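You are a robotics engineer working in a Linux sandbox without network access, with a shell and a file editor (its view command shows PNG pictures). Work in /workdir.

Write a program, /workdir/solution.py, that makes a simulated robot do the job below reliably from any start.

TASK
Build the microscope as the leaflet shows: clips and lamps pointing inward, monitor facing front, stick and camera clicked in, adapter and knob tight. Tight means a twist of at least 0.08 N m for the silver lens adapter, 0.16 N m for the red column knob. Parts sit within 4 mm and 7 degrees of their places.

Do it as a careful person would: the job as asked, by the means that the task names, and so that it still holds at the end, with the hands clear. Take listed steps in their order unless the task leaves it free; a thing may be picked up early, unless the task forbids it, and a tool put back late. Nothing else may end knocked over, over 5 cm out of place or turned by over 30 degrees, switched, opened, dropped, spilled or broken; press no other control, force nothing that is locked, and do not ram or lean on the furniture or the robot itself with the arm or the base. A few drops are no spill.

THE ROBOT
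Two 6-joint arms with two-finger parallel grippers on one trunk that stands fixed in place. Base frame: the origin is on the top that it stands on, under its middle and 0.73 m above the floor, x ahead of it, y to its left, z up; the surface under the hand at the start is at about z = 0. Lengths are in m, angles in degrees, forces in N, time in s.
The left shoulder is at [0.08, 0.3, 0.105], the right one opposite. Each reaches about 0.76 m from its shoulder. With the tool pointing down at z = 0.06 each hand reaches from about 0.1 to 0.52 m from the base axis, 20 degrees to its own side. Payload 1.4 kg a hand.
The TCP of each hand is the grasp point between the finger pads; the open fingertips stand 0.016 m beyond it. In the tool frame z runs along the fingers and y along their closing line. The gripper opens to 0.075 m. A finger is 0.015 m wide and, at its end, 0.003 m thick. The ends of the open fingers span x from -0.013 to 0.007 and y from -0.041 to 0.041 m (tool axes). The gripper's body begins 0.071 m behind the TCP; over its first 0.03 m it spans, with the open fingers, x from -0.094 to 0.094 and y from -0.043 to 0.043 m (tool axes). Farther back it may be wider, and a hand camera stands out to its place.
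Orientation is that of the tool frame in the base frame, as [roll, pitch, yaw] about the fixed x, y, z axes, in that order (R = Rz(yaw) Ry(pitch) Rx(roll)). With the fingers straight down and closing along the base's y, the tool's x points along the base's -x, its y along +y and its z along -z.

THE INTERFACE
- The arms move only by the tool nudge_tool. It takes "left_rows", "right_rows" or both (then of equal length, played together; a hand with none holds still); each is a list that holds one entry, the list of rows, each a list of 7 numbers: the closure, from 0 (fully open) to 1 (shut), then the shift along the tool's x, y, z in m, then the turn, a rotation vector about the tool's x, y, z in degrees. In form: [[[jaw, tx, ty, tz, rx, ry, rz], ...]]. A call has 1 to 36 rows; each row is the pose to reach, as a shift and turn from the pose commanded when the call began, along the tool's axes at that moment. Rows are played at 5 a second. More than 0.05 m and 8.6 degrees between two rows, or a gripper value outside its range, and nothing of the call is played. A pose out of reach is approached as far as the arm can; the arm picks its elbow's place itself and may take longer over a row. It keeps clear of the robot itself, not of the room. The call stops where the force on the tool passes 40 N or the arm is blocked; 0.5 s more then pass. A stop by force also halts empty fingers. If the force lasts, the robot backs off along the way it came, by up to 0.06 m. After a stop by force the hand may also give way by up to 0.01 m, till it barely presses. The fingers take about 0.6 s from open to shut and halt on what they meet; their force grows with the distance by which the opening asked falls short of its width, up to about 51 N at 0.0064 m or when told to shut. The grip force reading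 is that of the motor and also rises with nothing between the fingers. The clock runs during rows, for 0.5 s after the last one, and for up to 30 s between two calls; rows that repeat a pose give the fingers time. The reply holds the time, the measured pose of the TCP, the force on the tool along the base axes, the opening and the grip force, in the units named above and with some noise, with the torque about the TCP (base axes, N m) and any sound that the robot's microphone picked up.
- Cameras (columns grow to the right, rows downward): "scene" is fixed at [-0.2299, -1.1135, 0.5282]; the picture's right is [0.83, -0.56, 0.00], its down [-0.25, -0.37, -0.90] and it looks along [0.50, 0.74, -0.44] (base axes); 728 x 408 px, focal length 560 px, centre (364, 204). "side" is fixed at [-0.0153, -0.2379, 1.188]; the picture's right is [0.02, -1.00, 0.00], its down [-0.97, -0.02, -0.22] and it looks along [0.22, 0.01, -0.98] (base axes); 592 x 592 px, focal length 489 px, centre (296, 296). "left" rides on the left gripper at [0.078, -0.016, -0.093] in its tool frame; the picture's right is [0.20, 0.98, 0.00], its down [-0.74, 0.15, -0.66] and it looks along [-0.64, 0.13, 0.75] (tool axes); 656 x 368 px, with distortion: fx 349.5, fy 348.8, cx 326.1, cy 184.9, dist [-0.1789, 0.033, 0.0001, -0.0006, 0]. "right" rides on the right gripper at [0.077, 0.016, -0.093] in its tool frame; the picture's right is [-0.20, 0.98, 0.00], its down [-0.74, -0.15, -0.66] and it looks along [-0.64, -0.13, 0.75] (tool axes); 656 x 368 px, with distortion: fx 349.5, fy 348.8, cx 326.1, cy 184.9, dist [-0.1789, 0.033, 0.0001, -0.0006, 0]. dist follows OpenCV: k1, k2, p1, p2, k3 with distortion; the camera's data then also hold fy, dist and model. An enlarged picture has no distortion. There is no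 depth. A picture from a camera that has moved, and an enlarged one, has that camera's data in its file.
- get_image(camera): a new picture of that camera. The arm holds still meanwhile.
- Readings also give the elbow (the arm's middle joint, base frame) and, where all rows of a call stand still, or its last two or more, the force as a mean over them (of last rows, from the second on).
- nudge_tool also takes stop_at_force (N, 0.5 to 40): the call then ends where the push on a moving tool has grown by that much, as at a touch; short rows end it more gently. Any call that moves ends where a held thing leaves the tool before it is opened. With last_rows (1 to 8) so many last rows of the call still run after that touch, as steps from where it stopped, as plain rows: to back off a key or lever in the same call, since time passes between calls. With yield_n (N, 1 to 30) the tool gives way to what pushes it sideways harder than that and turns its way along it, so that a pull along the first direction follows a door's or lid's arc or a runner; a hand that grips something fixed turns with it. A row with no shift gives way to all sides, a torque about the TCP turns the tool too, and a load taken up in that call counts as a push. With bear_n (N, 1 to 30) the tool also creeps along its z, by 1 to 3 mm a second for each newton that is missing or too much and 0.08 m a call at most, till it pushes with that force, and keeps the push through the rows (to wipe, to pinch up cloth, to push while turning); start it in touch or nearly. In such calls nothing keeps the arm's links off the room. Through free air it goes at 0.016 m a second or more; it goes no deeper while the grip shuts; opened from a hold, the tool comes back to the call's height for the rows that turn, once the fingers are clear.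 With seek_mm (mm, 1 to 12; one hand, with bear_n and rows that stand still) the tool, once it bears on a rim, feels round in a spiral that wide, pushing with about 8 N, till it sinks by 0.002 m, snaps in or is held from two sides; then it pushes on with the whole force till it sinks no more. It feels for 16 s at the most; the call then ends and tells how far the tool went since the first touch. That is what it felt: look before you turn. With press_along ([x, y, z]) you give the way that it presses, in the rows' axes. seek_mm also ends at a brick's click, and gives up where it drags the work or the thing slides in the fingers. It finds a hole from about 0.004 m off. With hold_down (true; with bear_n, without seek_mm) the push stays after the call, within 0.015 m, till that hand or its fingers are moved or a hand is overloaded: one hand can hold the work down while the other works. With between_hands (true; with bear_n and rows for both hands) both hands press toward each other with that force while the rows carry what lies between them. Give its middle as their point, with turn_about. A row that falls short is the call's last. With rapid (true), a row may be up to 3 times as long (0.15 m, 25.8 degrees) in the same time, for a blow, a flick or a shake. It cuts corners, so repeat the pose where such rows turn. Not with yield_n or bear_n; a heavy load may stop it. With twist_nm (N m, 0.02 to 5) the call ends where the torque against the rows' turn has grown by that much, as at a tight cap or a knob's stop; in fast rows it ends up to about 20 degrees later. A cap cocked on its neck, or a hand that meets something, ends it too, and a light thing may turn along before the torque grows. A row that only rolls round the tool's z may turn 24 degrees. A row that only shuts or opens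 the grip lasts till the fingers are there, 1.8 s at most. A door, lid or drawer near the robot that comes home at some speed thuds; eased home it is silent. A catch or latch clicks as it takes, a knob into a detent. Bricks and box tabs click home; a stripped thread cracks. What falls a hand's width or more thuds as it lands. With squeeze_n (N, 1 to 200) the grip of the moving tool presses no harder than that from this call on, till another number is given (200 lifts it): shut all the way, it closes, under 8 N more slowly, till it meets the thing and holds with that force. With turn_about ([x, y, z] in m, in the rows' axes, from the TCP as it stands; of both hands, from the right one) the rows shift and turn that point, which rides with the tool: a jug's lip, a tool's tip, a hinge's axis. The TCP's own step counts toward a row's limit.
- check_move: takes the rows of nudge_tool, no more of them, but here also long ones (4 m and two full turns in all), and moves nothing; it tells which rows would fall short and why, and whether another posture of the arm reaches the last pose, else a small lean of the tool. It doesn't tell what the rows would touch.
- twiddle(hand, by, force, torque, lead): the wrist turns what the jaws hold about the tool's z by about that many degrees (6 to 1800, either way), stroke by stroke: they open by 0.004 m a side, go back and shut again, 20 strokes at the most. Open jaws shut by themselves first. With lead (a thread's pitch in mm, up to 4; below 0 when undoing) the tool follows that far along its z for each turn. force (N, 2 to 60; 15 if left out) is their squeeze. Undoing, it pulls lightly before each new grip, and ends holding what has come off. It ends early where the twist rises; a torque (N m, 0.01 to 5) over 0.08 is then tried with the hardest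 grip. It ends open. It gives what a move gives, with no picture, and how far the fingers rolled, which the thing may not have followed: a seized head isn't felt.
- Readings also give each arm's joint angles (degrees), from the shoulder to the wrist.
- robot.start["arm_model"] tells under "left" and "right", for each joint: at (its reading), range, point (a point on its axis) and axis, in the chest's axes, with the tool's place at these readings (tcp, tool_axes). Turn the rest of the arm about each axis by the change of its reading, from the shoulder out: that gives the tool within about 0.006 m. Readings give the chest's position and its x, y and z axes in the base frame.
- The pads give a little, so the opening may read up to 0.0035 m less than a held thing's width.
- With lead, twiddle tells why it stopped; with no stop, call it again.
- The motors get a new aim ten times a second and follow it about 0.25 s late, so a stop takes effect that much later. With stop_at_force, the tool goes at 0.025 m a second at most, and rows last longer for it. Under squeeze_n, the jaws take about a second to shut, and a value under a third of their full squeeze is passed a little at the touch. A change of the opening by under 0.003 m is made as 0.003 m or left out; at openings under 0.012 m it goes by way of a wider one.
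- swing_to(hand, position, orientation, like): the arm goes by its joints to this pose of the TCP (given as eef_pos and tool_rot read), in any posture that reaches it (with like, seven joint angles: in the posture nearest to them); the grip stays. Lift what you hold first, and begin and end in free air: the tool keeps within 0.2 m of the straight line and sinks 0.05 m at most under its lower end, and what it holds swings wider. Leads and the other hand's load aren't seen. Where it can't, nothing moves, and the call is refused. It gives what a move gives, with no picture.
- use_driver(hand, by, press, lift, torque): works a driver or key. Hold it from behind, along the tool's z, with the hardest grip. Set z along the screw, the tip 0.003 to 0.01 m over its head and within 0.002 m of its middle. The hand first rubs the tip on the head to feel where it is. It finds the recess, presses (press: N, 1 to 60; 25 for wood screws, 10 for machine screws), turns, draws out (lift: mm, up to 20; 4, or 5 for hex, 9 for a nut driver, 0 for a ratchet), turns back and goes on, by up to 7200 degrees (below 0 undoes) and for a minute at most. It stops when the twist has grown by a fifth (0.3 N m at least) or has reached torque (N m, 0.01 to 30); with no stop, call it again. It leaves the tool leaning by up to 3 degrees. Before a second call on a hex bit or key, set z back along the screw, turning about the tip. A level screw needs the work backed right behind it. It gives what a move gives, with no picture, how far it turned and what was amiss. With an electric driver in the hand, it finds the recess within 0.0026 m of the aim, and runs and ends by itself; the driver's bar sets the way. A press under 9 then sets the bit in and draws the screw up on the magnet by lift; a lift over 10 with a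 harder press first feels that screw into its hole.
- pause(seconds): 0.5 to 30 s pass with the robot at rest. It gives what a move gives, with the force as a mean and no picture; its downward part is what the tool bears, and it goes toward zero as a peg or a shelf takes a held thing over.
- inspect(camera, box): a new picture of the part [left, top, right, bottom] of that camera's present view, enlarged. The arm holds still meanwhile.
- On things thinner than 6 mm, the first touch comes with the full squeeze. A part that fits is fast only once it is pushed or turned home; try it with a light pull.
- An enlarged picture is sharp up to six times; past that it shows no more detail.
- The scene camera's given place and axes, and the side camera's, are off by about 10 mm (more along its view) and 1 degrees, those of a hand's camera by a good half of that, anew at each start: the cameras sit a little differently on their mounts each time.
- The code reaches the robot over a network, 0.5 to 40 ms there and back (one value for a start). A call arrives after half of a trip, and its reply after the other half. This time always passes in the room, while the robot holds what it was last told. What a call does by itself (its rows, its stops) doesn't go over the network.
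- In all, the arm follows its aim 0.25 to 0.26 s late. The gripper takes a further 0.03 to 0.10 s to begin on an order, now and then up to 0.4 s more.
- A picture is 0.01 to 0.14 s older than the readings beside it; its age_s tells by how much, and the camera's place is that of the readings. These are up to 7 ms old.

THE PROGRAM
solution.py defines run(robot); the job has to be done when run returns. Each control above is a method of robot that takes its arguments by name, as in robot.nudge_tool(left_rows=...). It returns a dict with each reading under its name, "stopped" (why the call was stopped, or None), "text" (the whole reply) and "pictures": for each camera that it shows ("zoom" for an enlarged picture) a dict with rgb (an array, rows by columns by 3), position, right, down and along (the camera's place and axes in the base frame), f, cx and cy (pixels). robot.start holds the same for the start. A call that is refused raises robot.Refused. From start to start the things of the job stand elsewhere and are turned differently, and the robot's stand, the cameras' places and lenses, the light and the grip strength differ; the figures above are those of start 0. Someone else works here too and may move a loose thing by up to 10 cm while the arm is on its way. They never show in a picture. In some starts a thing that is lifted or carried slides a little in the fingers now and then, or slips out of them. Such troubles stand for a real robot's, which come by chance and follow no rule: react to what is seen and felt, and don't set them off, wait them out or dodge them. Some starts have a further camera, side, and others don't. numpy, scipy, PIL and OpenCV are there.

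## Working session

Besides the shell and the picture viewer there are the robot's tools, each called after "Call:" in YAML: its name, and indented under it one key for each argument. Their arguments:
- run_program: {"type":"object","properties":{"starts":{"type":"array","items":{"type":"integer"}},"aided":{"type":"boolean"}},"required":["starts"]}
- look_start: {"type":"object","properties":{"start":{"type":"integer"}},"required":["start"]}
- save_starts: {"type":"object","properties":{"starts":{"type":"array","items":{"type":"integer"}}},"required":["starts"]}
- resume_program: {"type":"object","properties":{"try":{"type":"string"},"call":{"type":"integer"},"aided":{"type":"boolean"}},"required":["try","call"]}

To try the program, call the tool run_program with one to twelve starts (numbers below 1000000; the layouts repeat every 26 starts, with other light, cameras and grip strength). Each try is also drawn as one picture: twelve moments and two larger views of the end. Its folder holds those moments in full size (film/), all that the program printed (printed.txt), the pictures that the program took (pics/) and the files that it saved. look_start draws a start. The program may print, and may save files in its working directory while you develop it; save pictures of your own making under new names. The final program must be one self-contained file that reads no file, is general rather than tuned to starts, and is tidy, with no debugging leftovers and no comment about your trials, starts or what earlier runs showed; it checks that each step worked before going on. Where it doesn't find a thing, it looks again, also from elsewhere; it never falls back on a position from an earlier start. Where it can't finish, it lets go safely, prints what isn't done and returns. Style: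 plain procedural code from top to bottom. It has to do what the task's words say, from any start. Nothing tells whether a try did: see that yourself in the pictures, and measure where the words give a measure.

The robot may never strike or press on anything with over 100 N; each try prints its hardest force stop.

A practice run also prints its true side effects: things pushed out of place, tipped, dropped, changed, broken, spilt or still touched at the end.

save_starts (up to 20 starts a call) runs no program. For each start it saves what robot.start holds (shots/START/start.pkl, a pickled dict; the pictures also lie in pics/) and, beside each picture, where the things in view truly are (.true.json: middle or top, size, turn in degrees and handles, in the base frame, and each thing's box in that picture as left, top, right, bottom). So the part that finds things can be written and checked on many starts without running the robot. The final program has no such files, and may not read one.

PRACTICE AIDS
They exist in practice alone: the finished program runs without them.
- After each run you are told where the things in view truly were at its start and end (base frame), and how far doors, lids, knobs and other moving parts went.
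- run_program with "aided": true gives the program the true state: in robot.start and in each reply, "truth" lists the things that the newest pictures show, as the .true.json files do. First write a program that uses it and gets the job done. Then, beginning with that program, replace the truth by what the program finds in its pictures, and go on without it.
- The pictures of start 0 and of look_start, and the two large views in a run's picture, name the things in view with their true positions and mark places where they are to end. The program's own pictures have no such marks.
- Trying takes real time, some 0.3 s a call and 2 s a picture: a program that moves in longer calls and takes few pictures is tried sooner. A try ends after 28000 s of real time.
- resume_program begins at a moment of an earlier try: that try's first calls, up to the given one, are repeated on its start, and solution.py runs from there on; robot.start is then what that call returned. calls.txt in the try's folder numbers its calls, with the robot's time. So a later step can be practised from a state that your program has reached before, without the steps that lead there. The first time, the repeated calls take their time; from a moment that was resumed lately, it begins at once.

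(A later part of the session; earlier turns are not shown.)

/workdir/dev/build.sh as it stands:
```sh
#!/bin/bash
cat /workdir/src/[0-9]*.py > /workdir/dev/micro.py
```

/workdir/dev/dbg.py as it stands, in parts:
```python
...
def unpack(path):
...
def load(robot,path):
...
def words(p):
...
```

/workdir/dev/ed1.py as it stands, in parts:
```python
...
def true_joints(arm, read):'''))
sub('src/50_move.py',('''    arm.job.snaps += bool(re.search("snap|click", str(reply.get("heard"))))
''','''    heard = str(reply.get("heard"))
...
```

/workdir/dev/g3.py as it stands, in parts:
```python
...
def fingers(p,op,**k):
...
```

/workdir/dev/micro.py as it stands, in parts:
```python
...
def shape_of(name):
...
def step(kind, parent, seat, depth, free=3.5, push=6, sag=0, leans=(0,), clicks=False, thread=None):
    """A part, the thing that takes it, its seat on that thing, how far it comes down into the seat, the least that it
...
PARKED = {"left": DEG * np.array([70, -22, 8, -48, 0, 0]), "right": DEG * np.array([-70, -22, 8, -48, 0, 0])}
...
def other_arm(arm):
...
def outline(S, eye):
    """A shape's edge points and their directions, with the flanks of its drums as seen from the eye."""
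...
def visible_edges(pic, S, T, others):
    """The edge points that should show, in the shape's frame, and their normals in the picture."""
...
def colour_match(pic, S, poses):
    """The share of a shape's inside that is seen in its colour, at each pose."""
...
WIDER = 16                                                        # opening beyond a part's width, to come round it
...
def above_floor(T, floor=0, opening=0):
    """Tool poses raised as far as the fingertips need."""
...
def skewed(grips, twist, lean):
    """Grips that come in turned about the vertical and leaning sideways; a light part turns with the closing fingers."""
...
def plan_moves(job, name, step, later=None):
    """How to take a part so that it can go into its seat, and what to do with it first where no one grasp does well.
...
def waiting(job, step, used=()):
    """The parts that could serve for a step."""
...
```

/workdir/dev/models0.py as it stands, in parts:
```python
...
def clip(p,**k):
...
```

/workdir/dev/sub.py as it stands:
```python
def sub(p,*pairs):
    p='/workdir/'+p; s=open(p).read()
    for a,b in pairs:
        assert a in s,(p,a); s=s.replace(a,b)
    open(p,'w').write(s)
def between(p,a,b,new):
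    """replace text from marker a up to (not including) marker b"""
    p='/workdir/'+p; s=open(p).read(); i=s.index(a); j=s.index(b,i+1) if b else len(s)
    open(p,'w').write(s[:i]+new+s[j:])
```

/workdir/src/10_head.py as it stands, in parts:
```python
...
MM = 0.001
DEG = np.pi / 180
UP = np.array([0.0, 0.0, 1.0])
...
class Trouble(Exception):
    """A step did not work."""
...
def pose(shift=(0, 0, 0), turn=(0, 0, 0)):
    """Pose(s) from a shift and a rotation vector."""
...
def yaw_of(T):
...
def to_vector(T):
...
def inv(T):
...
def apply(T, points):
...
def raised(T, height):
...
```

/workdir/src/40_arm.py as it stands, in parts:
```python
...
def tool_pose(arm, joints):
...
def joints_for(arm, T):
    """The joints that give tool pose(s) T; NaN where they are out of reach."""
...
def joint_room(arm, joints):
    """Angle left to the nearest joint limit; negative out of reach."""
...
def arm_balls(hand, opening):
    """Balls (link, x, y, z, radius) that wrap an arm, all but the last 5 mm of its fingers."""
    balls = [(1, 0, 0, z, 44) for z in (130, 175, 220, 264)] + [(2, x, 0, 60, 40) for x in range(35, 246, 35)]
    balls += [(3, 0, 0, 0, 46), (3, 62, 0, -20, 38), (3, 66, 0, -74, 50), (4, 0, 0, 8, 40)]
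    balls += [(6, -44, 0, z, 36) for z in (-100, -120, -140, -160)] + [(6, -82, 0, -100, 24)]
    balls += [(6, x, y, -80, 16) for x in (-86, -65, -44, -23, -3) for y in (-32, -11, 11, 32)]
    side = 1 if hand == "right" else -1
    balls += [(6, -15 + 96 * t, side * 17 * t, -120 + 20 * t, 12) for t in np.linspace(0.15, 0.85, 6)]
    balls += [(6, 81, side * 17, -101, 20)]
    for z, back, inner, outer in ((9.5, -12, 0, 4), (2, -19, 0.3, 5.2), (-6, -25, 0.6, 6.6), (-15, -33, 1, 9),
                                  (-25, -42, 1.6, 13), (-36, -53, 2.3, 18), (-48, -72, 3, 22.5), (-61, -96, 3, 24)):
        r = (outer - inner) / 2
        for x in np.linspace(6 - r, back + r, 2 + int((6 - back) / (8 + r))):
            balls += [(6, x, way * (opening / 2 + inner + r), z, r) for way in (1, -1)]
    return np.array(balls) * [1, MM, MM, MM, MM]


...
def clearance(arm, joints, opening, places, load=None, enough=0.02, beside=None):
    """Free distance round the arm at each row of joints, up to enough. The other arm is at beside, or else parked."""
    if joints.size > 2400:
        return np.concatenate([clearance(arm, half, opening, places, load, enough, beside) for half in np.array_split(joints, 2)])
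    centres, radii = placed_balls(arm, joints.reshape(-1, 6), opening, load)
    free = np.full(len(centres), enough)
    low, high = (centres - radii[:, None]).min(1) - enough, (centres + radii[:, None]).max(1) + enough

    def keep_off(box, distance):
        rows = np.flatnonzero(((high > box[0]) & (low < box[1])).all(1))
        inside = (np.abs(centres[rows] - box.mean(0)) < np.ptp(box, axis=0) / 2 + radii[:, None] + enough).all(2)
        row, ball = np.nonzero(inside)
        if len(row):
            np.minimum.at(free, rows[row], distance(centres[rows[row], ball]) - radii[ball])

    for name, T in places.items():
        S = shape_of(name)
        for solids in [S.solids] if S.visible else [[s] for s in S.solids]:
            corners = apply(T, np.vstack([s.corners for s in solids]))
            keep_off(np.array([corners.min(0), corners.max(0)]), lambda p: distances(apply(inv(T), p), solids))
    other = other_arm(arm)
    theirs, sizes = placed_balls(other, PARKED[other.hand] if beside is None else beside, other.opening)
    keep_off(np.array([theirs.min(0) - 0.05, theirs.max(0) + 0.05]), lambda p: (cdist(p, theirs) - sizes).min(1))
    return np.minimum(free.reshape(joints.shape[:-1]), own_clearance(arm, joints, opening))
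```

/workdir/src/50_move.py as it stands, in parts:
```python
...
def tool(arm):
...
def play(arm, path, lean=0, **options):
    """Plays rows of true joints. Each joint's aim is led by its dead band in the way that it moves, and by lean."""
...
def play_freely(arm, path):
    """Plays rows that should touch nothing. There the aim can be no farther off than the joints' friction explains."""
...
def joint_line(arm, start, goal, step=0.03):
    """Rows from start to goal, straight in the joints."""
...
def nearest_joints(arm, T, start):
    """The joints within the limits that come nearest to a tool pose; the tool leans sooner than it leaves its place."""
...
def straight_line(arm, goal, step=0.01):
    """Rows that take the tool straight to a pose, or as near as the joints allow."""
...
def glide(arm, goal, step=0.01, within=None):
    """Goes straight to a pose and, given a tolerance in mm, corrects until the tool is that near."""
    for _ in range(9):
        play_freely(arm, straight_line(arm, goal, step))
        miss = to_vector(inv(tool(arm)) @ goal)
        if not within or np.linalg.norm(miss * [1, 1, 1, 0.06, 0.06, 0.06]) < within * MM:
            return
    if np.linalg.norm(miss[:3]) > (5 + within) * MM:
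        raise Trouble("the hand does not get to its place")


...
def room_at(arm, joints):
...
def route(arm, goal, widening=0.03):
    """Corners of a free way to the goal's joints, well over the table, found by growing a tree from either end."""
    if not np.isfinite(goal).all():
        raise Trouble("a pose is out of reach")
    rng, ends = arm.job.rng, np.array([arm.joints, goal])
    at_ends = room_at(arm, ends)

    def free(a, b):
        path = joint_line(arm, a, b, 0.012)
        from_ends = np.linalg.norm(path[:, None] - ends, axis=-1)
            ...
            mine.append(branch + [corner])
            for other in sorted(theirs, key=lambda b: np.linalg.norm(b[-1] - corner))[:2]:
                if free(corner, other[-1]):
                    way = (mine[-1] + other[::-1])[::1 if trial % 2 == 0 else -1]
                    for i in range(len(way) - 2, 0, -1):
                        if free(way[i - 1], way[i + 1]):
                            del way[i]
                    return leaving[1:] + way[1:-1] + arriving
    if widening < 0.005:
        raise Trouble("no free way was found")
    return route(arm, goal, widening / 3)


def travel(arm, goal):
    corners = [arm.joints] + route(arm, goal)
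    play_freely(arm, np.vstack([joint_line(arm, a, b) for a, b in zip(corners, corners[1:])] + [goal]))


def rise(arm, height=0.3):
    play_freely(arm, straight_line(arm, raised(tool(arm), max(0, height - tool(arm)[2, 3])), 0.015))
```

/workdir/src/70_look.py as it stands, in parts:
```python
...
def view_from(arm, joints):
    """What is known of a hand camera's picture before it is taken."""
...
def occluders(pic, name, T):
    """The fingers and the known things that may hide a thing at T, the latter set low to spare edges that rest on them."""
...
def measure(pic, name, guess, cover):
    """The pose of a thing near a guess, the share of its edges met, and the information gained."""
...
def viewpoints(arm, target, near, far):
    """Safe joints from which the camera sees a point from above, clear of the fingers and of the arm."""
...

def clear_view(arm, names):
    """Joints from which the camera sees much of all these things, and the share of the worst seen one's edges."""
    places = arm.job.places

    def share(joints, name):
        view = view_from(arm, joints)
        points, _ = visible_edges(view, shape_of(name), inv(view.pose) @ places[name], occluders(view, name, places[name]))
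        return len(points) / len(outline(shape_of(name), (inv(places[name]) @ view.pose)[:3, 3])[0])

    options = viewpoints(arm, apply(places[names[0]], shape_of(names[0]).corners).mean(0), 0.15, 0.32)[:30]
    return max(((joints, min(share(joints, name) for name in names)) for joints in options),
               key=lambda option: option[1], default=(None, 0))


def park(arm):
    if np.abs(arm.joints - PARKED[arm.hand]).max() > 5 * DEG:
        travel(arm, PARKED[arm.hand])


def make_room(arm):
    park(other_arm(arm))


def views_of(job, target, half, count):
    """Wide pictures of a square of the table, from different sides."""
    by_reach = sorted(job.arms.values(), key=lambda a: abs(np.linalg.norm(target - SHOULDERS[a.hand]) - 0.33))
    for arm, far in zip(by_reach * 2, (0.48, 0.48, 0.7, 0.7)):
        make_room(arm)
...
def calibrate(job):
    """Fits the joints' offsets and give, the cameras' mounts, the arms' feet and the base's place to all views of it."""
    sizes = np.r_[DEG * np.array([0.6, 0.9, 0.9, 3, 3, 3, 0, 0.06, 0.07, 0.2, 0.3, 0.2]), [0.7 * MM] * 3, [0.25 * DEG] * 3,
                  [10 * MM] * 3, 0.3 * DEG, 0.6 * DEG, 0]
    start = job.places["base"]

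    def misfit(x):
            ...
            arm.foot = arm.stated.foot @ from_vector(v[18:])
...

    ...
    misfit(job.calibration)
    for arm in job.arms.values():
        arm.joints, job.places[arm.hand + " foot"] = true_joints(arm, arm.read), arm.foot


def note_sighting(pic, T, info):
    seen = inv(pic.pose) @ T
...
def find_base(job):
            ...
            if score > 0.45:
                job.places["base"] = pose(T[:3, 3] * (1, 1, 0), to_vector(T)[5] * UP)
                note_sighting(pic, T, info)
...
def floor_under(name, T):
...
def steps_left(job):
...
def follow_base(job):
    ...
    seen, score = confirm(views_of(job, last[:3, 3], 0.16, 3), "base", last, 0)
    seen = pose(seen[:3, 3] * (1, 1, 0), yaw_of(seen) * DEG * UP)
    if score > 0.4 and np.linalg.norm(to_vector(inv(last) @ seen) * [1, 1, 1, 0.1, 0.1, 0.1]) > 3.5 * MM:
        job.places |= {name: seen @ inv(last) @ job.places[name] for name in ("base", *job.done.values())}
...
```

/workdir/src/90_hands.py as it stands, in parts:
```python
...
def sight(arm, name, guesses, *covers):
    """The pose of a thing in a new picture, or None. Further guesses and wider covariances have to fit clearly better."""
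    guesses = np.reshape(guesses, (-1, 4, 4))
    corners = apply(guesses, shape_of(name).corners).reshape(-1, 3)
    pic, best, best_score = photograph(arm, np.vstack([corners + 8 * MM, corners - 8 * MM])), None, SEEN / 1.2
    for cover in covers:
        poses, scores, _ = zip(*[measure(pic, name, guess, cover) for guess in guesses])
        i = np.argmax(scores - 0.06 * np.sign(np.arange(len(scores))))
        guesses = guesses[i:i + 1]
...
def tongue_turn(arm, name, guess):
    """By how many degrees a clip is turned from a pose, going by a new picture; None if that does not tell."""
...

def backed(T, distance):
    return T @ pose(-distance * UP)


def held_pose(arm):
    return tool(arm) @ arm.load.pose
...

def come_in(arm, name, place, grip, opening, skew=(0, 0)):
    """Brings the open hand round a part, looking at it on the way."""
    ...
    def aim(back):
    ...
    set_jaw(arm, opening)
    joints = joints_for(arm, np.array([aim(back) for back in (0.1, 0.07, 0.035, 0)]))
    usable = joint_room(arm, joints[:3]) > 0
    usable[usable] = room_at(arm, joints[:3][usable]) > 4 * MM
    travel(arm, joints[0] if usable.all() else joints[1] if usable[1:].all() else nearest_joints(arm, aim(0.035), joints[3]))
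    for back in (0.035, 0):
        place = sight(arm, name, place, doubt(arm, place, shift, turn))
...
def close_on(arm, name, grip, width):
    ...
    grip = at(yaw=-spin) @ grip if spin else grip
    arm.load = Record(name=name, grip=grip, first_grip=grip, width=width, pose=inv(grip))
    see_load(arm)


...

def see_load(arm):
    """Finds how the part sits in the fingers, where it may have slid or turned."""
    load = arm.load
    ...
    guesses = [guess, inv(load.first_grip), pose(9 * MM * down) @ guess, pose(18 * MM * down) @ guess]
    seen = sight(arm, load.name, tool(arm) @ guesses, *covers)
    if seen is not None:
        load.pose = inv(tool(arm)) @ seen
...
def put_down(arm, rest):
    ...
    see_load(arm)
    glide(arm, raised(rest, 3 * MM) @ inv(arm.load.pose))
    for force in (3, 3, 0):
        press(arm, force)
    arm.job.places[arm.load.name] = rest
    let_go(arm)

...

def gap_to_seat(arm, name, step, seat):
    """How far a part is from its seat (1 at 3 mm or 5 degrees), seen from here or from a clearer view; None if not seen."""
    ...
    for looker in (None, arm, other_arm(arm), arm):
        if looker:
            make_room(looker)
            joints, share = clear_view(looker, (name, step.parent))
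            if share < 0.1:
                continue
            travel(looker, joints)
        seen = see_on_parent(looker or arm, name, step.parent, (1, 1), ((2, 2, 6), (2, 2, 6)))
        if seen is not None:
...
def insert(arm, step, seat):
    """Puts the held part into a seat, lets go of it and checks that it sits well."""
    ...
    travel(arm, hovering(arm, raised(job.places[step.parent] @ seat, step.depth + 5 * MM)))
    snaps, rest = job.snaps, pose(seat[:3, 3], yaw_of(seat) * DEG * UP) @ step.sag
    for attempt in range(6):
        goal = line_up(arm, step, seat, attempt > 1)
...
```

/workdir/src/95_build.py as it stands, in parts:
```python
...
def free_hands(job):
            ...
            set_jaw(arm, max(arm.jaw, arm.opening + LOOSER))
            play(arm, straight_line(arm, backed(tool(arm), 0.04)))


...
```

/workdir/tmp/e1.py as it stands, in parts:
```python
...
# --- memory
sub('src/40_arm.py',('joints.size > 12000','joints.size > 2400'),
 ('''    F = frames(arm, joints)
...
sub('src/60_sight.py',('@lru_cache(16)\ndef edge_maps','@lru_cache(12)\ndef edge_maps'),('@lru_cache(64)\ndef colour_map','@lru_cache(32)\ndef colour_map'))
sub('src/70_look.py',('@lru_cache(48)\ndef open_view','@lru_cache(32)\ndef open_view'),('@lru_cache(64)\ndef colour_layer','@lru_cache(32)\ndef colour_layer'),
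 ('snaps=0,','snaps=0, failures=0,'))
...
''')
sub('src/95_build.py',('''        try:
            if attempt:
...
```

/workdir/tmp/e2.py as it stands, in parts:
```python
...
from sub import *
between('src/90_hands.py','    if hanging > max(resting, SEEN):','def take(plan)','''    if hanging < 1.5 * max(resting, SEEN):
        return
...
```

View /tmp/m.jpg

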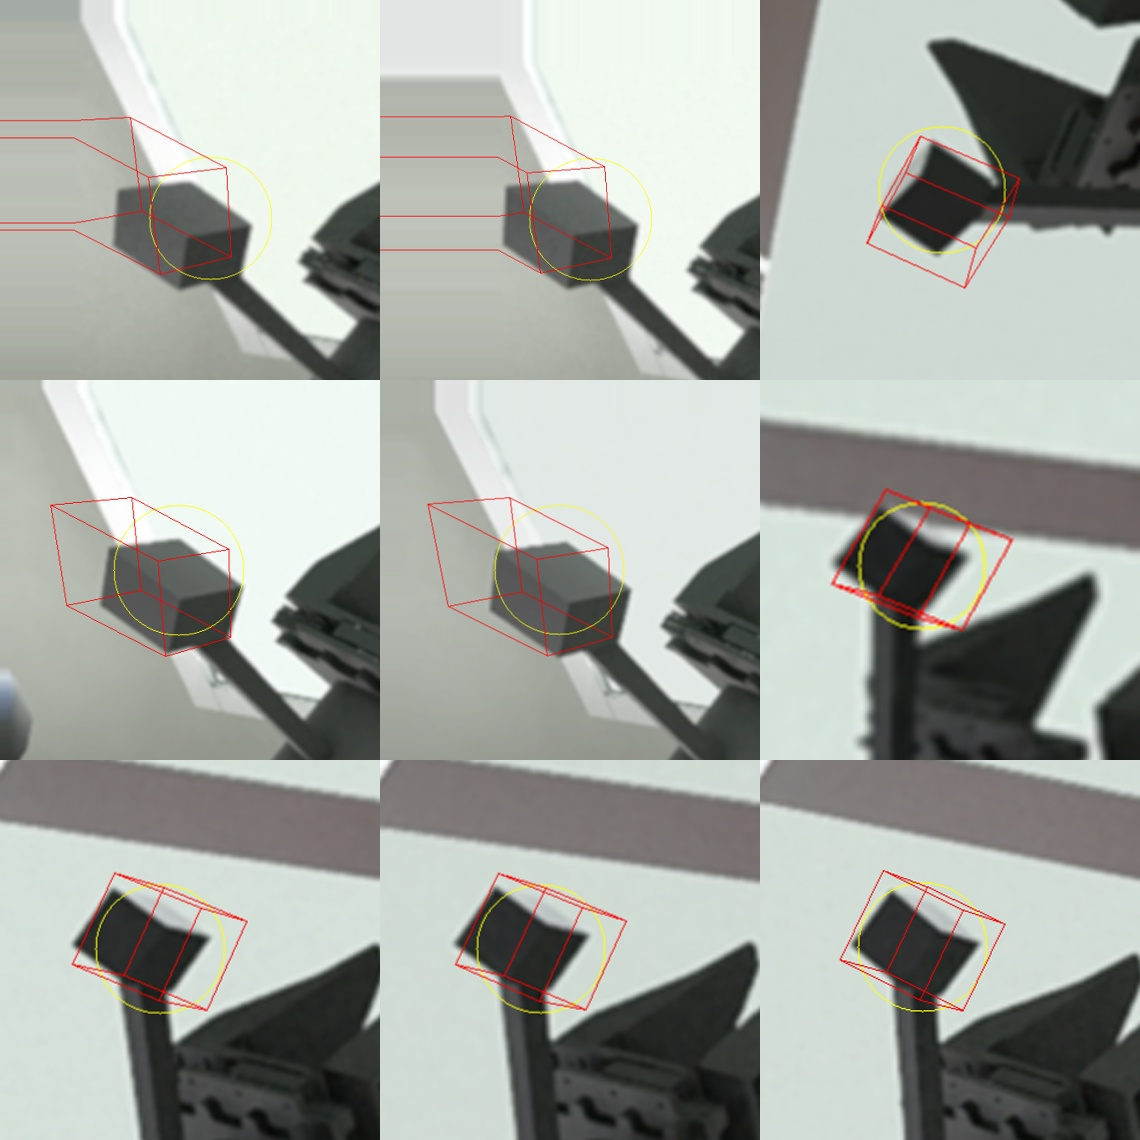

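```bash
cd /workdir; cat > /tmp/e.py <<'E'
import sys; sys.path.insert(0,'dev')
from sub import *
sub('src/40_arm.py',
 ("balls += [(6, 81, side * 17, -101, 20)]","balls += [(6, 84, side * 18, -104, 20)]"),
 ("""    keep_off(np.array([theirs.min(0) - 0.05, theirs.max(0) + 0.05]), lambda p: (cdist(p, theirs) - sizes).min(1))
""","""    sizes = sizes + 0.03 * (arm_balls(other.hand, other.opening)[:, 0] < 3)
    keep_off(np.array([theirs.min(0) - 0.08, theirs.max(0) + 0.08]), lambda p: (cdist(p, theirs) - sizes).min(1))
"""))
sub('src/50_move.py',
 ('''    """Goes straight to a pose and, given a tolerance in mm, corrects until the tool is that near."""
''','''    """Goes straight to a near pose and, given a tolerance in mm, corrects until the tool is that near."""
    if np.linalg.norm((goal - tool(arm))[:3, 3]) > 0.15:
        raise Trouble("the hand is far from its place")
'''),
 ('''found by growing a tree from either end."""''','''found by growing a tree from either end; or None."""'''),
 ('''    if widening < 0.005:
        raise Trouble("no free way was found")
    return route(arm, goal, widening / 3)
''','''    return route(arm, goal, widening / 3) if widening > 0.005 else None
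'''))
between('src/50_move.py','def travel(','def rise(','''def back_off(arm):
    """Draws the hand back along its fingers, as far as it has no less room there."""
    path = straight_line(arm, backed(tool(arm), 0.04))
    free = np.minimum.accumulate(room_at(arm, path)) > min(room_at(arm, arm.joints), 5 * MM) - 3 * MM
    if free.any():
        play(arm, path[free])


def travel(arm, goal):
    """Goes to some joints by a free way. Where none leads from here, or the robot holds the arm up, it backs off first."""
    for _ in range(3):
        corners = route(arm, goal)
        if corners:
            play_freely(arm, np.vstack([joint_line(arm, a, b) for a, b in zip([arm.joints] + corners, corners)] + [goal]))
            if np.linalg.norm((tool(arm) - tool_pose(arm, goal))[:3, 3]) < 0.03:
                return
        back_off(arm)
    if not corners:
        raise Trouble("no free way was found")


''')
sub('src/90_hands.py',
 ('''def backed(T, distance):
    return T @ pose(-distance * UP)


''',''),
 ('''    """The pose of a thing in a new picture, or None. Further guesses and wider covariances have to fit clearly better."""
    guesses = np.reshape(guesses, (-1, 4, 4))
''','''    """The pose of a thing in a new picture, or None.

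    Further guesses and wider covariances have to fit its edges clearly better, and its colours about as well."""
    guesses, colours = np.reshape(guesses, (-1, 4, 4)), []
'''),
 ('''        poses, scores, _ = zip(*[measure(pic, name, guess, cover) for guess in guesses])
''','''        poses, scores, _ = map(np.array, zip(*[measure(pic, name, guess, cover) for guess in guesses]))
        colours.append(colour_match(pic, shape_of(name), inv(pic.pose) @ poses))
        scores[colours[-1] < colours[0][0] - 0.1] = 0
'''),
 ('''def come_in(arm''','''def lookout(arm, T):
    """Joints behind or over a tool pose from which it is reached straight, with the most room for things to be off."""
    best, most = nearest_joints(arm, T, arm.joints), -np.inf
    for back, up in ((65, 0), (35, 0), (35, 30), (0, 0), (15, 45), (0, 30), (0, 60)):
        shares = np.linspace(1, 0, 6)
        way = joints_for(arm, raised(T @ pose(np.outer(shares, -back * MM * UP)), shares * up * MM))
        if joint_room(arm, way).min() > 0:
            room = room_at(arm, way)
            if room.min() > min(4 * MM, room[-1] - MM) and min(room[0], 0.015) > most + 2 * MM:
                best, most = way[0], min(room[0], 0.015)
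    return best


def come_in(arm'''),
 ('''    joints = joints_for(arm, np.array([aim(back) for back in (0.1, 0.07, 0.035, 0)]))
    usable = joint_room(arm, joints[:3]) > 0
    usable[usable] = room_at(arm, joints[:3][usable]) > 4 * MM
    travel(arm, joints[0] if usable.all() else joints[1] if usable[1:].all() else nearest_joints(arm, aim(0.035), joints[3]))
''','''    travel(arm, lookout(arm, aim(0.035), joints_for(arm, aim(0))))
'''),
 ('''def lookout(arm, T):''','''def lookout(arm, T, near):'''),
 ('''nearest_joints(arm, T, arm.joints), -np.inf''','''nearest_joints(arm, T, near), -np.inf'''),
 ('''    glide(arm, raised(rest, 3 * MM) @ inv(arm.load.pose))
''','''    glide(arm, raised(rest, 4 * MM) @ inv(arm.load.pose), within=4)
'''),
 ('''    arm.job.places[arm.load.name] = rest
''','''    arm.job.places[arm.load.name] = upright(held_pose(arm))
'''),
 ('''            joints, share = clear_view(looker, (name, step.parent))
            if share < 0.1:
                continue
            travel(looker, joints)
''','''            if not go_to_view(looker, (name, step.parent)):
                continue
'''),
 ('''            make_room(looker)
            if not go_to''','''            if not go_to'''),
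 ('''        if looker:
            if not go_to_view(looker, (name, step.parent)):
                continue
''','''        if looker and not go_to_view(looker, (name, step.parent)):
            continue
'''),
 ('''        make_room(arm)
        joints, share = clear_view(arm, (name,))
        if share > 0.3:
            travel(arm, joints)
            turn = tongue_turn(arm, name, goal)
            if turn is not None:
                return turn
''','''        turn = tongue_turn(arm, name, goal) if go_to_view(arm, (name,), 0.3) else None
        if turn is not None:
            return turn
'''),
 ('''def gap_to_seat(''','''def go_to_view(arm, names, least=0.1):
    """Takes the camera to where it sees at least a share of these things' edges. Tells whether it could."""
    try:
        make_room(arm)
        joints, share = clear_view(arm, names)
        if share > least:
            travel(arm, joints)
        return share > least
    except Trouble as trouble:
        print(f"Looking at the {names[0]}: {trouble}.")
        return False


def gap_to_seat('''),
 ('''    snaps, rest = job.snaps, pose(seat[:3, 3], yaw_of(seat) * DEG * UP) @ step.sag
''','''    snaps, rest = sum(done.clicks for done in job.done), pose(seat[:3, 3], yaw_of(seat) * DEG * UP) @ step.sag
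'''))
sub('src/70_look.py',
 ("job.places[\"base\"] = pose(T[:3, 3] * (1, 1, 0), to_vector(T)[5] * UP)","job.places[\"base\"] = upright(T)"),
 ("    seen = pose(seen[:3, 3] * (1, 1, 0), yaw_of(seen) * DEG * UP)\n","    seen = upright(seen)\n"))
sub('src/95_build.py',
 ('''            play(arm, straight_line(arm, backed(tool(arm), 0.04)))
''','''            play(arm, straight_line(arm, backed(tool(arm), 0.04)))
'''),
 ('''            for arm in job.arms.values():
                if arm.load and (kind_of''','''            for arm in job.arms.values():
                if arm.load:
                    park(arm)
                    see_load(arm)
                if arm.load and (kind_of'''))
E
python3 /tmp/e.py; cat src/10_head.py | sed -n 1,95p
```

```text
"""Builds the microscope kit as its leaflet shows.

Edge models of the parts are fitted to the hand cameras' pictures. Views of the base calibrate both
arms. Each part then gets a grasp that suits both its place on the table and its seat, is lined up
over the seat by sight, and is put home by feel.

Poses are 4 x 4 matrices in the robot's base frame (metres); the kit's own measures are in mm.
"""
import re
from functools import lru_cache
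from itertools import islice, permutations, product
from types import SimpleNamespace

import cv2
import numpy as np
from scipy.optimize import least_squares
from scipy.spatial import ConvexHull
from scipy.spatial.distance import cdist
from scipy.spatial.transform import Rotation

MM = 0.001
DEG = np.pi / 180
UP = np.array([0.0, 0.0, 1.0])


class Record(SimpleNamespace):
    """A bundle of values that can serve as a key."""
    __hash__, __eq__ = object.__hash__, object.__eq__


class Trouble(Exception):
    """A step did not work."""


# ---------------------------------------------------------------------------------------------------
# Poses
# ---------------------------------------------------------------------------------------------------

def pose(shift=(0, 0, 0), turn=(0, 0, 0)):
    """Pose(s) from a shift and a rotation vector."""
    shift, turn = np.broadcast_arrays(np.asarray(shift, float), np.asarray(turn, float))
    T = np.zeros(shift.shape[:-1] + (4, 4))
    T[..., :3, :3] = Rotation.from_rotvec(turn.reshape(-1, 3).copy()).as_matrix().reshape(T[..., :3, :3].shape)
    T[..., :3, 3] = shift
    T[..., 3, 3] = 1
    return T


def at(x=0, y=0, z=0, yaw=0):
    """Upright pose from mm and degrees."""
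    return pose(MM * np.array([x, y, z]), yaw * DEG * UP)


YAWS = np.array([at(yaw=yaw) for yaw in range(0, 360, 15)])


def yaw_of(T):
    return np.arctan2(T[..., 1, 0], T[..., 0, 0]) / DEG


def from_vector(x):
    return pose(x[..., :3], x[..., 3:])


def to_vector(T):
    turn = Rotation.from_matrix(T[..., :3, :3].reshape(-1, 3, 3)).as_rotvec()
    return np.concatenate([T[..., :3, 3], turn.reshape(T[..., :3, 3].shape)], -1)


def inv(T):
    return np.linalg.inv(T)


def apply(T, points):
    return np.asarray(points) @ np.swapaxes(T[..., :3, :3], -1, -2) + T[..., None, :3, 3]


def raised(T, height):
    return pose(np.multiply.outer(height, UP)) @ T


def level_frame(T):
    """The base's axes at a pose's origin, given in that pose's frame."""
    return inv(T) @ pose(T[:3, 3])


def spread(shift, turn, frame=np.eye(4)):
    """Covariance of a pose from deviations (mm, degrees) along and about the axes of a frame given in it."""
    R, p = frame[:3, :3], frame[:3, 3]
    A = np.block([[R, np.cross(p, R.T).T], [np.zeros((3, 3)), R]])
    return A @ np.diag(np.r_[np.ones(3) * shift * MM, np.ones(3) * turn * DEG] ** 2) @ A.T
```

```bash
cd /workdir; cat > /tmp/e.py <<'E'
import sys; sys.path.insert(0,'dev')
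from sub import *
sub('src/10_head.py',
 ('''def level_frame(T):''','''def backed(T, distance):
    return T @ pose(np.multiply.outer(distance, -UP))


def upright(T):
    """The pose on the table under T, with T's yaw."""
    return pose(T[:3, 3] * (1, 1, 0), yaw_of(T) * DEG * UP)


def level_frame(T):'''))
between('src/70_look.py','def clear_view(','def park(','''def share_seen(arm, joints, name, place):
    """The share of a thing's edges that the camera would see from these joints."""
    view, S = view_from(arm, joints), shape_of(name)
    points, _ = visible_edges(view, S, inv(view.pose) @ place, occluders(view, name, place))
    return len(points) / len(outline(S, (inv(place) @ view.pose)[:3, 3])[0])


def clear_view(arm, names):
    """Joints from which the camera sees much of all these things, and the share of the worst seen one's edges."""
    places = arm.job.places
    options = viewpoints(arm, apply(places[names[0]], shape_of(names[0]).corners).mean(0), 0.15, 0.32)[:30]
    return max(((joints, min(share_seen(arm, joints, name, places[name]) for name in names)) for joints in options),
               key=lambda option: option[1], default=(None, 0))


''')
between('src/90_hands.py','def lookout(','def come_in(','''def lookout(arm, name, place, near):
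    """Joints behind or over these, from which a part is seen and they are reached straight, with the most room round them."""
    best, most, shares = near, -np.inf, np.linspace(MM, 0, 6)
    for back, up in ((65, 0), (35, 0), (35, 30), (0, 0), (15, 45), (0, 30), (0, 60)):
        way = joints_for(arm, raised(backed(tool_pose(arm, near), shares * back), shares * up))
        if joint_room(arm, way).min() > 0 and share_seen(arm, way[0], name, place) >= 0.6 * share_seen(arm, near, name, place):
            room = np.minimum(room_at(arm, way), 0.015)
            if room.min() > min(4 * MM, room[-1] - MM) and room[0] > most + 2 * MM:
                best, most = way[0], room[0]
    return best


''')
sub('src/90_hands.py',
 ("travel(arm, lookout(arm, aim(0.035), joints_for(arm, aim(0))))","travel(arm, lookout(arm, name, place, nearest_joints(arm, aim(0.035), joints_for(arm, aim(0)))))"))
E
python3 /tmp/e.py; cd dev; sh build.sh; cd ..; python3 dev/names.py; cat dev/p1.py
```

```text
2237 lines; long: []
from lay import *
BASES=pickle.load(open('/workdir/dev/bases.pkl','rb'))
def scene(s):
    job=begin(Spy(Fake(s))); del job.places['anything']; L=layout(s); job.places['base']=job.places['surroundings']=BASES[s]
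    lamps=sorted((L['first lamp'],L['second lamp']),key=lambda T:T[1,3]); L['first lamp'],L['second lamp']=lamps
    job.places.update(L); job.places['holder']=lamps[0]@at(z=-18); job.places['stand']=L['monitor']@at(z=-5)
    for a in job.arms.values(): a.joints=PARKED[a.hand]
    return job
if __name__=='__main__':
  for s in map(int,sys.argv[1:]):
    job=scene(s); t=time.time(); line=f'{s:2d} '
    for st in LEAFLET:
        for name,k in shut_in(job):
            p=plan_moves(job,name,k[-1],places_after(job,k[:-1])); line+=f'[{name[:3]} {words(p)}]'
            if np.isfinite(p.cost): job.places[name]=p.move.place
        goal=job.places[st.parent]@st.seat
        p=min((plan_moves(job,n,st) for n in waiting(job,st)),key=lambda p:p.cost); name=p.name
        line+=st.kind[:3]+(' '+words(p) if p.cost>0.25 or st.kind=='monitor' else '')
        if p.move and not p.move.taker and np.isfinite(p.cost): job.places[name]=p.move.place; line+=' '+words(plan_moves(job,name,st))
        line+='|'; job.places[name]=goal; job.done[st]=name
    print(line,round(time.time()-t),__import__('resource').getrusage(0).ru_maxrss//1024,flush=True)
```

```bash
cd /workdir/dev; sed -i 's/for a in job.arms.values(): a.joints=PARKED\[a.hand\]/for a in job.arms.values(): a.joints=PARKED[a.hand]/' p1.py; (timeout 560 python3 p1.py $(seq 0 12) > /tmp/p_a.txt 2>&1 &) ; timeout 560 python3 p1.py $(seq 13 25) > /tmp/p_b.txt 2>&1; sleep 5; cat /tmp/p_a.txt /tmp/p_b.txt | cut -c1-250
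```

```text
 0 pla|cli|cli|sti|lam|lam|lon|foc|len|ada|cam|sho|bra 0.93 r+0>l+90|kno|mon 0.93 r+66_ 0.46 r+36| 33 179
 1 pla|cli|cli|sti|lam|lam|lon|foc|len|ada|cam|sho|bra 0.35 r+42|kno|mon 0.06 r+48| 11 179
 2 pla|cli|cli|sti|lam|lam|lon|foc|len|ada|[mon 0.83 r+48_]cam|sho|bra 0.96 r+0>l+90|kno|mon 0.37 r+36| 41 194
 3 pla|cli|cli|sti|lam|lam|lon|foc|len|ada|cam|sho|bra 0.93 r+0>l+90|kno|mon 0.56 r+48| 19 196
 4 pla|cli|cli|sti|lam|lam|lon|foc|len|ada|cam|sho|bra 0.92 r+0>l+90|kno|mon 0.48 r+36| 18 196
 5 pla|cli|cli|sti|lam|lam|lon|foc|len|ada|cam|sho|bra 0.92 r-6>l+90|kno|mon 1.54 r+30_ 1.09 r+0>l+96| 57 215
 6 pla|cli|cli 0.59 r-24|sti|lam|lam|lon|foc|len|ada|cam|sho|bra 0.97 r+0>l+90|kno|mon 0.39 r+36| 18 215
 7 pla|cli|cli 0.46 l+0_ 0.00 r+0|sti|lam|lam|lon|foc|len|[bra 1.47 r+0_]ada|cam|sho|bra 0.97 r+0>l+90|kno|mon 0.39 r+48| 50 216
 8 pla|cli|cli|sti|lam|lam|lon|foc|len|ada|cam|sho|bra 0.92 r+0>l+90|kno|mon 0.55 r+36| 17 219
 9 pla|cli|cli|sti|lam|lam|lon|foc|len|ada|cam|sho|bra 0.93 r+0>l+90|kno|mon 0.45 r+36| 18 219
10 pla|cli|cli 1.45 l-36~(0, 7)_ 0.00 r+0|sti|lam|lam 0.69 l+0_ 0.24 l+18|lon|foc|len|ada|cam|sho|bra|kno|mon 0.54 r+42_ 0.08 l+66| 75 219
13 pla|cli|cli|sti|lam|lam|lon|[mon 1.01 r-66_]foc|len|ada|cam|sho|bra 0.95 r+0>l+90|kno|mon 0.36 r+36| 56 200
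14 pla|cli|cli 0.46 l+6_ 0.00 r+0|sti|lam|lam|lon|foc|len|ada|cam|sho|bra 0.96 r+0>l+90|kno|mon 1.59 r+72~(14, 0)_ 0.39 r+36| 64 207
15 pla|cli|cli|sti|lam|lam|lon|foc|len|ada|cam|sho|bra 0.92 r+0>l+90|kno|mon 0.46 r+36| 19 218
16 pla|cli|cli|sti|lam|lam|lon|foc|len|ada|cam|sho|bra 0.97 r+0>l+90|kno|mon 0.58 r+42| 20 218
17 pla|cli|cli 0.46 r+30_ 0.00 r+0|sti|lam|lam|lon|foc|len|ada|cam|sho|bra 0.92 r+0>l+90|kno|mon 0.50 r+36| 32 218
18 pla|cli|cli|sti|lam|lam 0.53 l+0_ 0.08 r+48|lon|foc 0.39 r+24|len|ada|cam|sho|bra|kno|mon 0.65 r+0>l+72| 13 218
19 pla|cli|cli|sti|lam|lam|lon|foc 0.50 r+0_ 0.05 r+42|len|ada|cam|sho|bra 0.97 r+0>l+90|kno|mon 0.37 r+48| 28 220
20 pla|cli|cli|sti|lam|lam 0.50 l+6_ 0.05 r+42|lon|foc|len|ada|cam|sho|bra|kno|mon 0.54 r+48_ 0.08 l+66| 20 220
21 pla|cli|cli|sti|lam|lam 0.50 l+0_ 0.05 r+42|lon|foc|len 0.47 r+0_ 0.02 r+18|ada|cam|sho|bra 0.33 r+36|kno|mon 0.52 r+0_ 0.07 l+60| 25 220
22 pla|cli|cli|sti|lam|lam|lon 0.52 r+0_ 0.07 r+60|foc|len|ada|cam|sho|bra 0.94 r+24>l+90|kno|mon 1.03 r+66_ 0.56 r+36| 36 223
23 pla|cli|cli|sti|lam|lam|lon|foc 0.50 r+0_ 0.05 r+42|len|ada|cam|sho|bra 0.92 r+0>l+90|kno|mon 1.36 r+72~(7, 0)_ 0.51 r+36| 38 223
24 pla|cli|cli|sti|lam|lam|lon|foc|len|ada|cam|sho|bra 1.03 r+12>l+90|kno|mon 0.41 r+48| 18 223
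25 pla|cli|cli 0.47 r+36_ 0.00 r+0|sti|lam|lam|lon|foc|len|ada|cam|sho|bra 0.97 r+6>l+90|kno|mon 0.40 r+48| 30 223
```

```bash
cd /workdir/dev; cat /tmp/p_a.txt | tail -2 | cut -c1-200; cat > t1.py <<'E'
from dbg import *
import glob
for run in ('037_start54','037_start31','037_start62','037_start46'):
  out=[]
  for k in range(15):
    try: job,n=unpack(f'/workdir/runs/{run}/before{k}.pkl')
    except Exception: continue
    job.failures=0; st=steps_left(job)[0]
    p=min((plan_moves(job,n,st) for n in waiting(job,st)),key=lambda p:p.cost); arm=p.arm; other_arm(arm).joints=PARKED[other_arm(arm).hand]
    arm.opening=op=p.width+WIDER+abs(p.skew[0]); t=time.time()
    aim=lambda b: backed(above_floor(skewed(p.place@p.grip,*p.skew),floor_under(p.name,p.place),op),b)
    near=nearest_joints(arm,aim(0.035),joints_for(arm,aim(0))); q=lookout(arm,p.name,p.place,near)
    d=(tool_pose(arm,q)-tool_pose(arm,near))[:3,3]; A=np.c_[-tool_pose(arm,near)[:3,2],UP]; b=np.linalg.lstsq(A,d,rcond=0.05)[0]*1000
    out.append(f'{p.name[:3]} {words(p)} {b.round(0)} room {room_at(arm,q)*1000:.0f}/{room_at(arm,near)*1000:.0f} seen {share_seen(arm,q,p.name,p.place):.2f}')
  print(run,round(time.time()-t,2)); print('\n'.join(out))
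E
python3 t1.py | cut -c1-200
```

```text
10 pla|cli|cli 1.45 l-36~(0, 7)_ 0.00 r+0|sti|lam|lam 0.69 l+0_ 0.24 l+18|lon|foc|len|ada|cam|sho|bra|kno|mon 0.54 r+42_ 0.08 l+66| 75 219
11 pla|cli|cli|sti|lam|lam|lon|foc|len|ada|cam|sho|bra 1.08 r+0>l+90|kno|mon 1.88 r-60~(7, 0)_ 1.06 r+36| 60 219
037_start54 0.09
pla 0.00 r+0 [32. 32.] room 20/20 seen 0.33
fir 0.00 r+0 [32. 32.] room 20/20 seen 0.75
sec 0.00 r+0 [32. 32.] room 20/20 seen 0.75
sti 0.22 r+0 [33. 33.] room 20/17 seen 0.32
fir 0.01 r+6 [65.  0.] room 20/12 seen 0.38
sec 0.01 r+0 [32. 32.] room 20/11 seen 0.41
lon 0.07 r+60 [65.  0.] room 20/12 seen 0.47
foc 0.05 r+42 [ 0. 30.] room 13/8 seen 0.32
len 0.03 r+24 [65.  0.] room 20/20 seen 0.42
ada 0.02 r+12 [65. -0.] room 20/20 seen 0.83
cam 0.02 r+18 [65. -0.] room 20/12 seen 0.72
sho 0.09 r+24 [65.  0.] room 20/20 seen 0.75
bra 0.71 r+42 [ 0. 30.] room 14/12 seen 0.31
kno 0.03 r+24 [65. -0.] room 20/20 seen 0.65
mon 0.27 r+36 [ 0. -0.] room 8/8 seen 0.17
037_start31 0.02
pla 0.00 r+0 [32. 32.] room 20/20 seen 0.35
fir 0.00 r+0 [32. 32.] room 20/20 seen 0.82
sec 0.06 r+0 [32. 32.] room 20/20 seen 0.82
sti 0.06 r+48 [65.  0.] room 20/16 seen 0.32
fir 0.02 r+6 [65.  0.] room 20/12 seen 0.38
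sec 0.01 r+6 [35. -0.] room 16/12 seen 0.36
lon 0.07 r+60 [65. -0.] room 20/12 seen 0.49
foc 0.05 r+42 [65. -0.] room 14/12 seen 0.43
len 0.02 r+18 [65.  0.] room 20/20 seen 0.48
ada 0.01 r+12 [65.  0.] room 20/20 seen 0.83
cam 0.02 r+18 [65. -0.] room 20/12 seen 0.72
sho 0.09 r+24 [65.  0.] room 20/20 seen 0.79
bra 1.55 r+0~(0, -7)>l+90 [35. -0.] room 20/16 seen 0.70
kno 0.03 r+24 [65. -0.] room 20/20 seen 0.66
cam 0.02 r+18 [ 0. -0.] room 12/12 seen 0.71
037_start62 0.02
pla 0.00 r+0 [32. 32.] room 20/20 seen 0.35
sec 0.00 l+0 [33. 33.] room 20/20 seen 0.80
fir 0.58 r-36 [65. -0.] room 20/20 seen 0.82
sti 0.06 l+48 [65.  0.] room 20/16 seen 0.33
fir 0.02 l+18 [65.  0.] room 20/14 seen 0.35
sec 0.53 l+0_ [32. 32.] room 20/11 seen 0.41
lon 0.07 r+60 [65.  0.] room 20/12 seen 0.50
foc 0.05 r+42 [65. -0.] room 20/12 seen 0.44
len 0.02 r+18 [65.  0.] room 20/20 seen 0.50
ada 0.02 r+18 [65.  0.] room 20/20 seen 0.79
cam 0.02 r+18 [65. -0.] room 20/12 seen 0.72
sho 0.06 r+48 [35. 30.] room 20/10 seen 0.64
bra 0.04 r+30 [65. -0.] room 20/20 seen 0.40
kno 0.04 r+30 [65.  0.] room 20/20 seen 0.66
mon 0.51 r+30_ [ 0. -0.] room 13/13 seen 0.20
037_start46 0.02
pla 0.00 r+0 [-0. -0.] room 20/20 seen 0.42
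fir 0.07 l+12 [65.  0.] room 20/20 seen 0.83
sec 0.11 l+24 [65.  0.] room 20/14 seen 0.82
sti 0.06 l+48 [65.  0.] room 20/16 seen 0.32
fir 0.02 l+12 [65. -0.] room 20/12 seen 0.36
sec 0.50 l+0_ [32. 32.] room 20/11 seen 0.41
lon 0.07 l+60 [65. -0.] room 20/12 seen 0.44
foc 0.05 r+42 [65.  0.] room 20/12 seen 0.41
len 0.02 r+18 [35. -0.] room 20/20 seen 0.49
ada 0.01 r+12 [65. -0.] room 20/20 seen 0.83
cam 0.02 r+18 [65. -0.] room 20/12 seen 0.73
sho 0.04 r+36 [65. -0.] room 20/10 seen 0.79
bra 0.04 r+36 [65. -0.] room 20/20 seen 0.38
kno 0.03 r+24 [65. -0.] room 20/20 seen 0.65
mon 0.54 r+42_ [0. 0.] room 10/10 seen 0.20
```

```bash
cd /workdir/dev; cat > t1.py <<'E'
from dbg import *
import glob
for run,k in (('037_start54',14),('037_start62',14),('037_start46',14),('037_start46',0),('037_start51',14),('037_start49',14)):
    job,n=unpack(f'/workdir/runs/{run}/before{k}.pkl')
    job.failures=0; st=steps_left(job)[0]
    p=min((plan_moves(job,n,st) for n in waiting(job,st)),key=lambda p:p.cost); arm=p.arm; other_arm(arm).joints=PARKED[other_arm(arm).hand]
    arm.opening=op=p.width+WIDER+abs(p.skew[0]); t=time.time()
    aim=lambda b: backed(above_floor(skewed(p.place@p.grip,*p.skew),floor_under(p.name,p.place),op),b)
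    near=nearest_joints(arm,aim(0.035),joints_for(arm,aim(0))); shares=np.linspace(MM,0,6); print(run,words(p),(near/DEG).round(0))
    for back, up in ((65, 0), (35, 0), (35, 30), (0, 0), (15, 45), (0, 30), (0, 60)):
        way = joints_for(arm, raised(backed(tool_pose(arm, near), shares * back), shares * up))
        print('  ',back,up,round(joint_room(arm,way).min()/DEG),*((round(share_seen(arm,way[0],p.name,p.place),2),(room_at(arm,way)*1000).round(0)) if np.isfinite(way).all() else ()))
E
python3 t1.py | cut -c1-200
```

```text
037_start54 0.27 r+36 [-21.   9.  24. -69.  -3.  -5.]
   65 0 57 0.23 [-15. -17. -10.   2.   8.   8.]
   35 0 59 0.2 [-7.  0.  7.  8.  8.  8.]
   35 30 56 0.19 [-18. -12.  -4.   6.   8.   8.]
   0 0 59 0.17 [8. 8. 8. 8. 8. 8.]
   15 45 56 0.16 [-13.  -5.   1.   8.   8.   8.]
   0 30 59 0.16 [8. 8. 8. 8. 8. 8.]
   0 60 55 0.14 [-9. -3.  5.  8.  8.  8.]
037_start62 0.51 r+30_ [ -7.  48. -48. -12.  28.  65.]
   65 0 -57
   35 0 -3 0.23 [20. 20. 20. 20. 18. 13.]
   35 30 -57
   0 0 8 0.2 [13. 13. 13. 13. 13. 13.]
   15 45 -57
   0 30 -9 0.21 [20. 20. 20. 20. 18. 13.]
   0 60 -57
037_start46 0.54 r+42_ [  0.  54. -55.  -7.  41.  77.]
   65 0 -57
   35 0 -57
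   35 30 -57
   0 0 6 0.2 [10. 10. 10. 10. 10. 10.]
   15 45 -57
   0 30 -57
   0 60 -57
037_start46 0.00 r+0 [ 74.  53. -47.  -6.  -1. -43.]
   65 0 -57
   35 0 -8 0.35 [20. 20. 20. 20. 20. 20.]
   35 30 -57
   0 0 5 0.42 [20. 20. 20. 20. 20. 20.]
   15 45 -57
   0 30 -5 0.36 [20. 20. 20. 20. 20. 20.]
   0 60 -57
037_start51 0.50 r+48 [-45.  49. -34. -57.  25.  24.]
   65 0 29 0.21 [20. 20. 15.  9.  8.  8.]
   35 0 29 0.19 [13. 10.  8.  8.  8.  8.]
   35 30 26 0.2 [20. 20. 20. 11.  8.  8.]
   0 0 29 0.1 [8. 8. 8. 8. 8. 8.]
   15 45 18 0.17 [20. 20. 20. 12.  8.  8.]
   0 30 21 0.17 [18. 13.  9.  8.  8.  8.]
   0 60 9 0.13 [20. 20. 20. 13.  8.  8.]
037_start49 1.58 r+48~(21, 0) [-34.  53. -43. -36.  42.  51.]
   65 0 16 0.19 [11. 13. 11.  3.  2.  3.]
   35 0 19 0.22 [9. 4. 1. 2. 2. 3.]
   35 30 6 0.13 [13. 15. 17.  8.  4.  3.]
   0 0 20 0.23 [3. 3. 3. 3. 3. 3.]
   15 45 -3 0.1 [17. 18. 19. 10.  5.  3.]
   0 30 9 0.16 [17. 12.  8.  6.  5.  3.]
   0 60 -57
```

```bash
cd /workdir; cat > /tmp/e.py <<'E'
import sys; sys.path.insert(0,'dev')
from sub import *
sub('src/50_move.py',
 ('''def back_off(arm):''','''def paced_line(arm, start, goal):
    """Rows from start to goal, the shorter the less room there is."""
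    path = joint_line(arm, start, goal, 0.006)
    rows = np.ceil(np.cumsum(1 / np.clip(np.round(room_at(arm, path) / (4 * MM)), 1, 5)) - 0.01)
    return path[np.r_[np.diff(rows) > 0, True]]


def back_off(arm):'''),
 ("np.vstack([joint_line(arm, a, b) for a, b in zip([arm.joints] + corners, corners)] + [goal])","np.vstack([paced_line(arm, a, b) for a, b in zip([arm.joints] + corners, corners)] + [goal])"))
E
python3 /tmp/e.py; cd dev; sh build.sh; cd ..; python3 dev/names.py; cd dev; cat > t1.py <<'E'
from dbg import *
job,n=unpack(f'/workdir/runs/037_start54/before14.pkl'); job.failures=0; st=steps_left(job)[0]
p=plan_moves(job,'monitor',st); arm=p.arm; other_arm(arm).joints=PARKED['left']; arm.opening=30
goal=joints_for(arm,backed(p.place@p.grip,0.035)); t=time.time(); c=route(arm,goal); print(time.time()-t)
for a,b in zip([arm.joints]+c,c):
    r=paced_line(arm,a,b); print(len(r),len(joint_line(arm,a,b)),(np.linalg.norm(np.diff(tool_pose(arm,np.vstack([a,r]))[:,:3,3],axis=0),axis=1)*1000).round(),(room_at(arm,r)*1000).round())
print(time.time()-t)
E
python3 t1.py | cut -c1-250; cd ..; cat solution.py; cd dev; python3 sl2.py 037_start52 037_start51 037_start62 | cut -c1-200
```

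```text
2244 lines; long: []
2.5524327754974365
16 16 [26. 27. 27. 27. 28. 28. 28. 28. 28. 29. 29. 29. 29. 28. 28. 11.] [20. 20. 20. 20. 20. 20. 20. 20. 20. 20. 20. 20. 20. 20. 20. 20.]
24 20 [30. 30. 30. 29. 29. 29. 29. 29. 28. 28. 28. 28. 27. 27. 27. 21. 21. 26. 16. 10. 10. 10. 10.  5.] [20. 20. 20. 20. 20. 20. 20. 20. 20. 20. 20. 20. 20. 20. 20. 17. 18. 20. 13.  8.  8.  8.  8.  8.]
2.5691661834716797
import sys; sys.path.insert(0,'/workdir/dev')
from dbg import *
def run(robot): full(robot)
037_start52 225 stick [0.39, 0.39, 0.33, 0.31, 0.56] [-4.9 -0.  -5.3 -0.   4.8  0. ] err=[-0.3 -6.4  1.6] tilt=[ 0. -5.] yaw=0.8
037_start52 14 4
037_start51 338 long sleeve [0.93, 0.92, 0.92, 0.92] [ 6.9  0.1  3.9  0.  -1.7  0. ] err=[ 1.  -1.2  0.4] tilt=[-1.5  0.1] yaw=-0.2
037_start51 69 26
037_start62 537 long sleeve [0.58, 0.58, 0.87, 0.69] [ 9.8 -0.2  6.7  0.2 -3.6  0. ] err=[ 5.4 -1.9 -0.6] tilt=[-3.7  0.8] yaw=0.0
037_start62 1179 monitor [0.59, 0.59, 0.6, 0.32, 0.61] [ 3.6  0.2  2.6 -0.2  0.3  0.3] err=[ 0.6  2.2 -0. ] tilt=[ 0.8 -1.7] yaw=-0.3
037_start62 78 30
```

```bash
cd /workdir; cat > /tmp/e.py <<'E'
import sys; sys.path.insert(0,'dev')
from sub import *
sub('src/90_hands.py',
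 ('''pose=inv(grip))
    see_load(arm)
''','''pose=inv(grip))
    see_load(arm, carried=False)
'''),
 ('''def see_load(arm):
    """Finds how the part sits in the fingers, where it may have slid or turned."""''','''def see_load(arm, carried=True):
    """Finds how the part sits in the fingers. One that has been carried may have slid or turned there."""'''),
 ('''    seen = sight(arm, load.name, tool(arm) @ guesses, *covers)
''','''    seen = sight(arm, load.name, tool(arm) @ guesses[:4 if carried else 1], *covers[:1 + carried])
'''))
E
python3 /tmp/e.py; cd dev; sh build.sh; cd ..; python3 dev/names.py
```

```text
2244 lines; long: []
```

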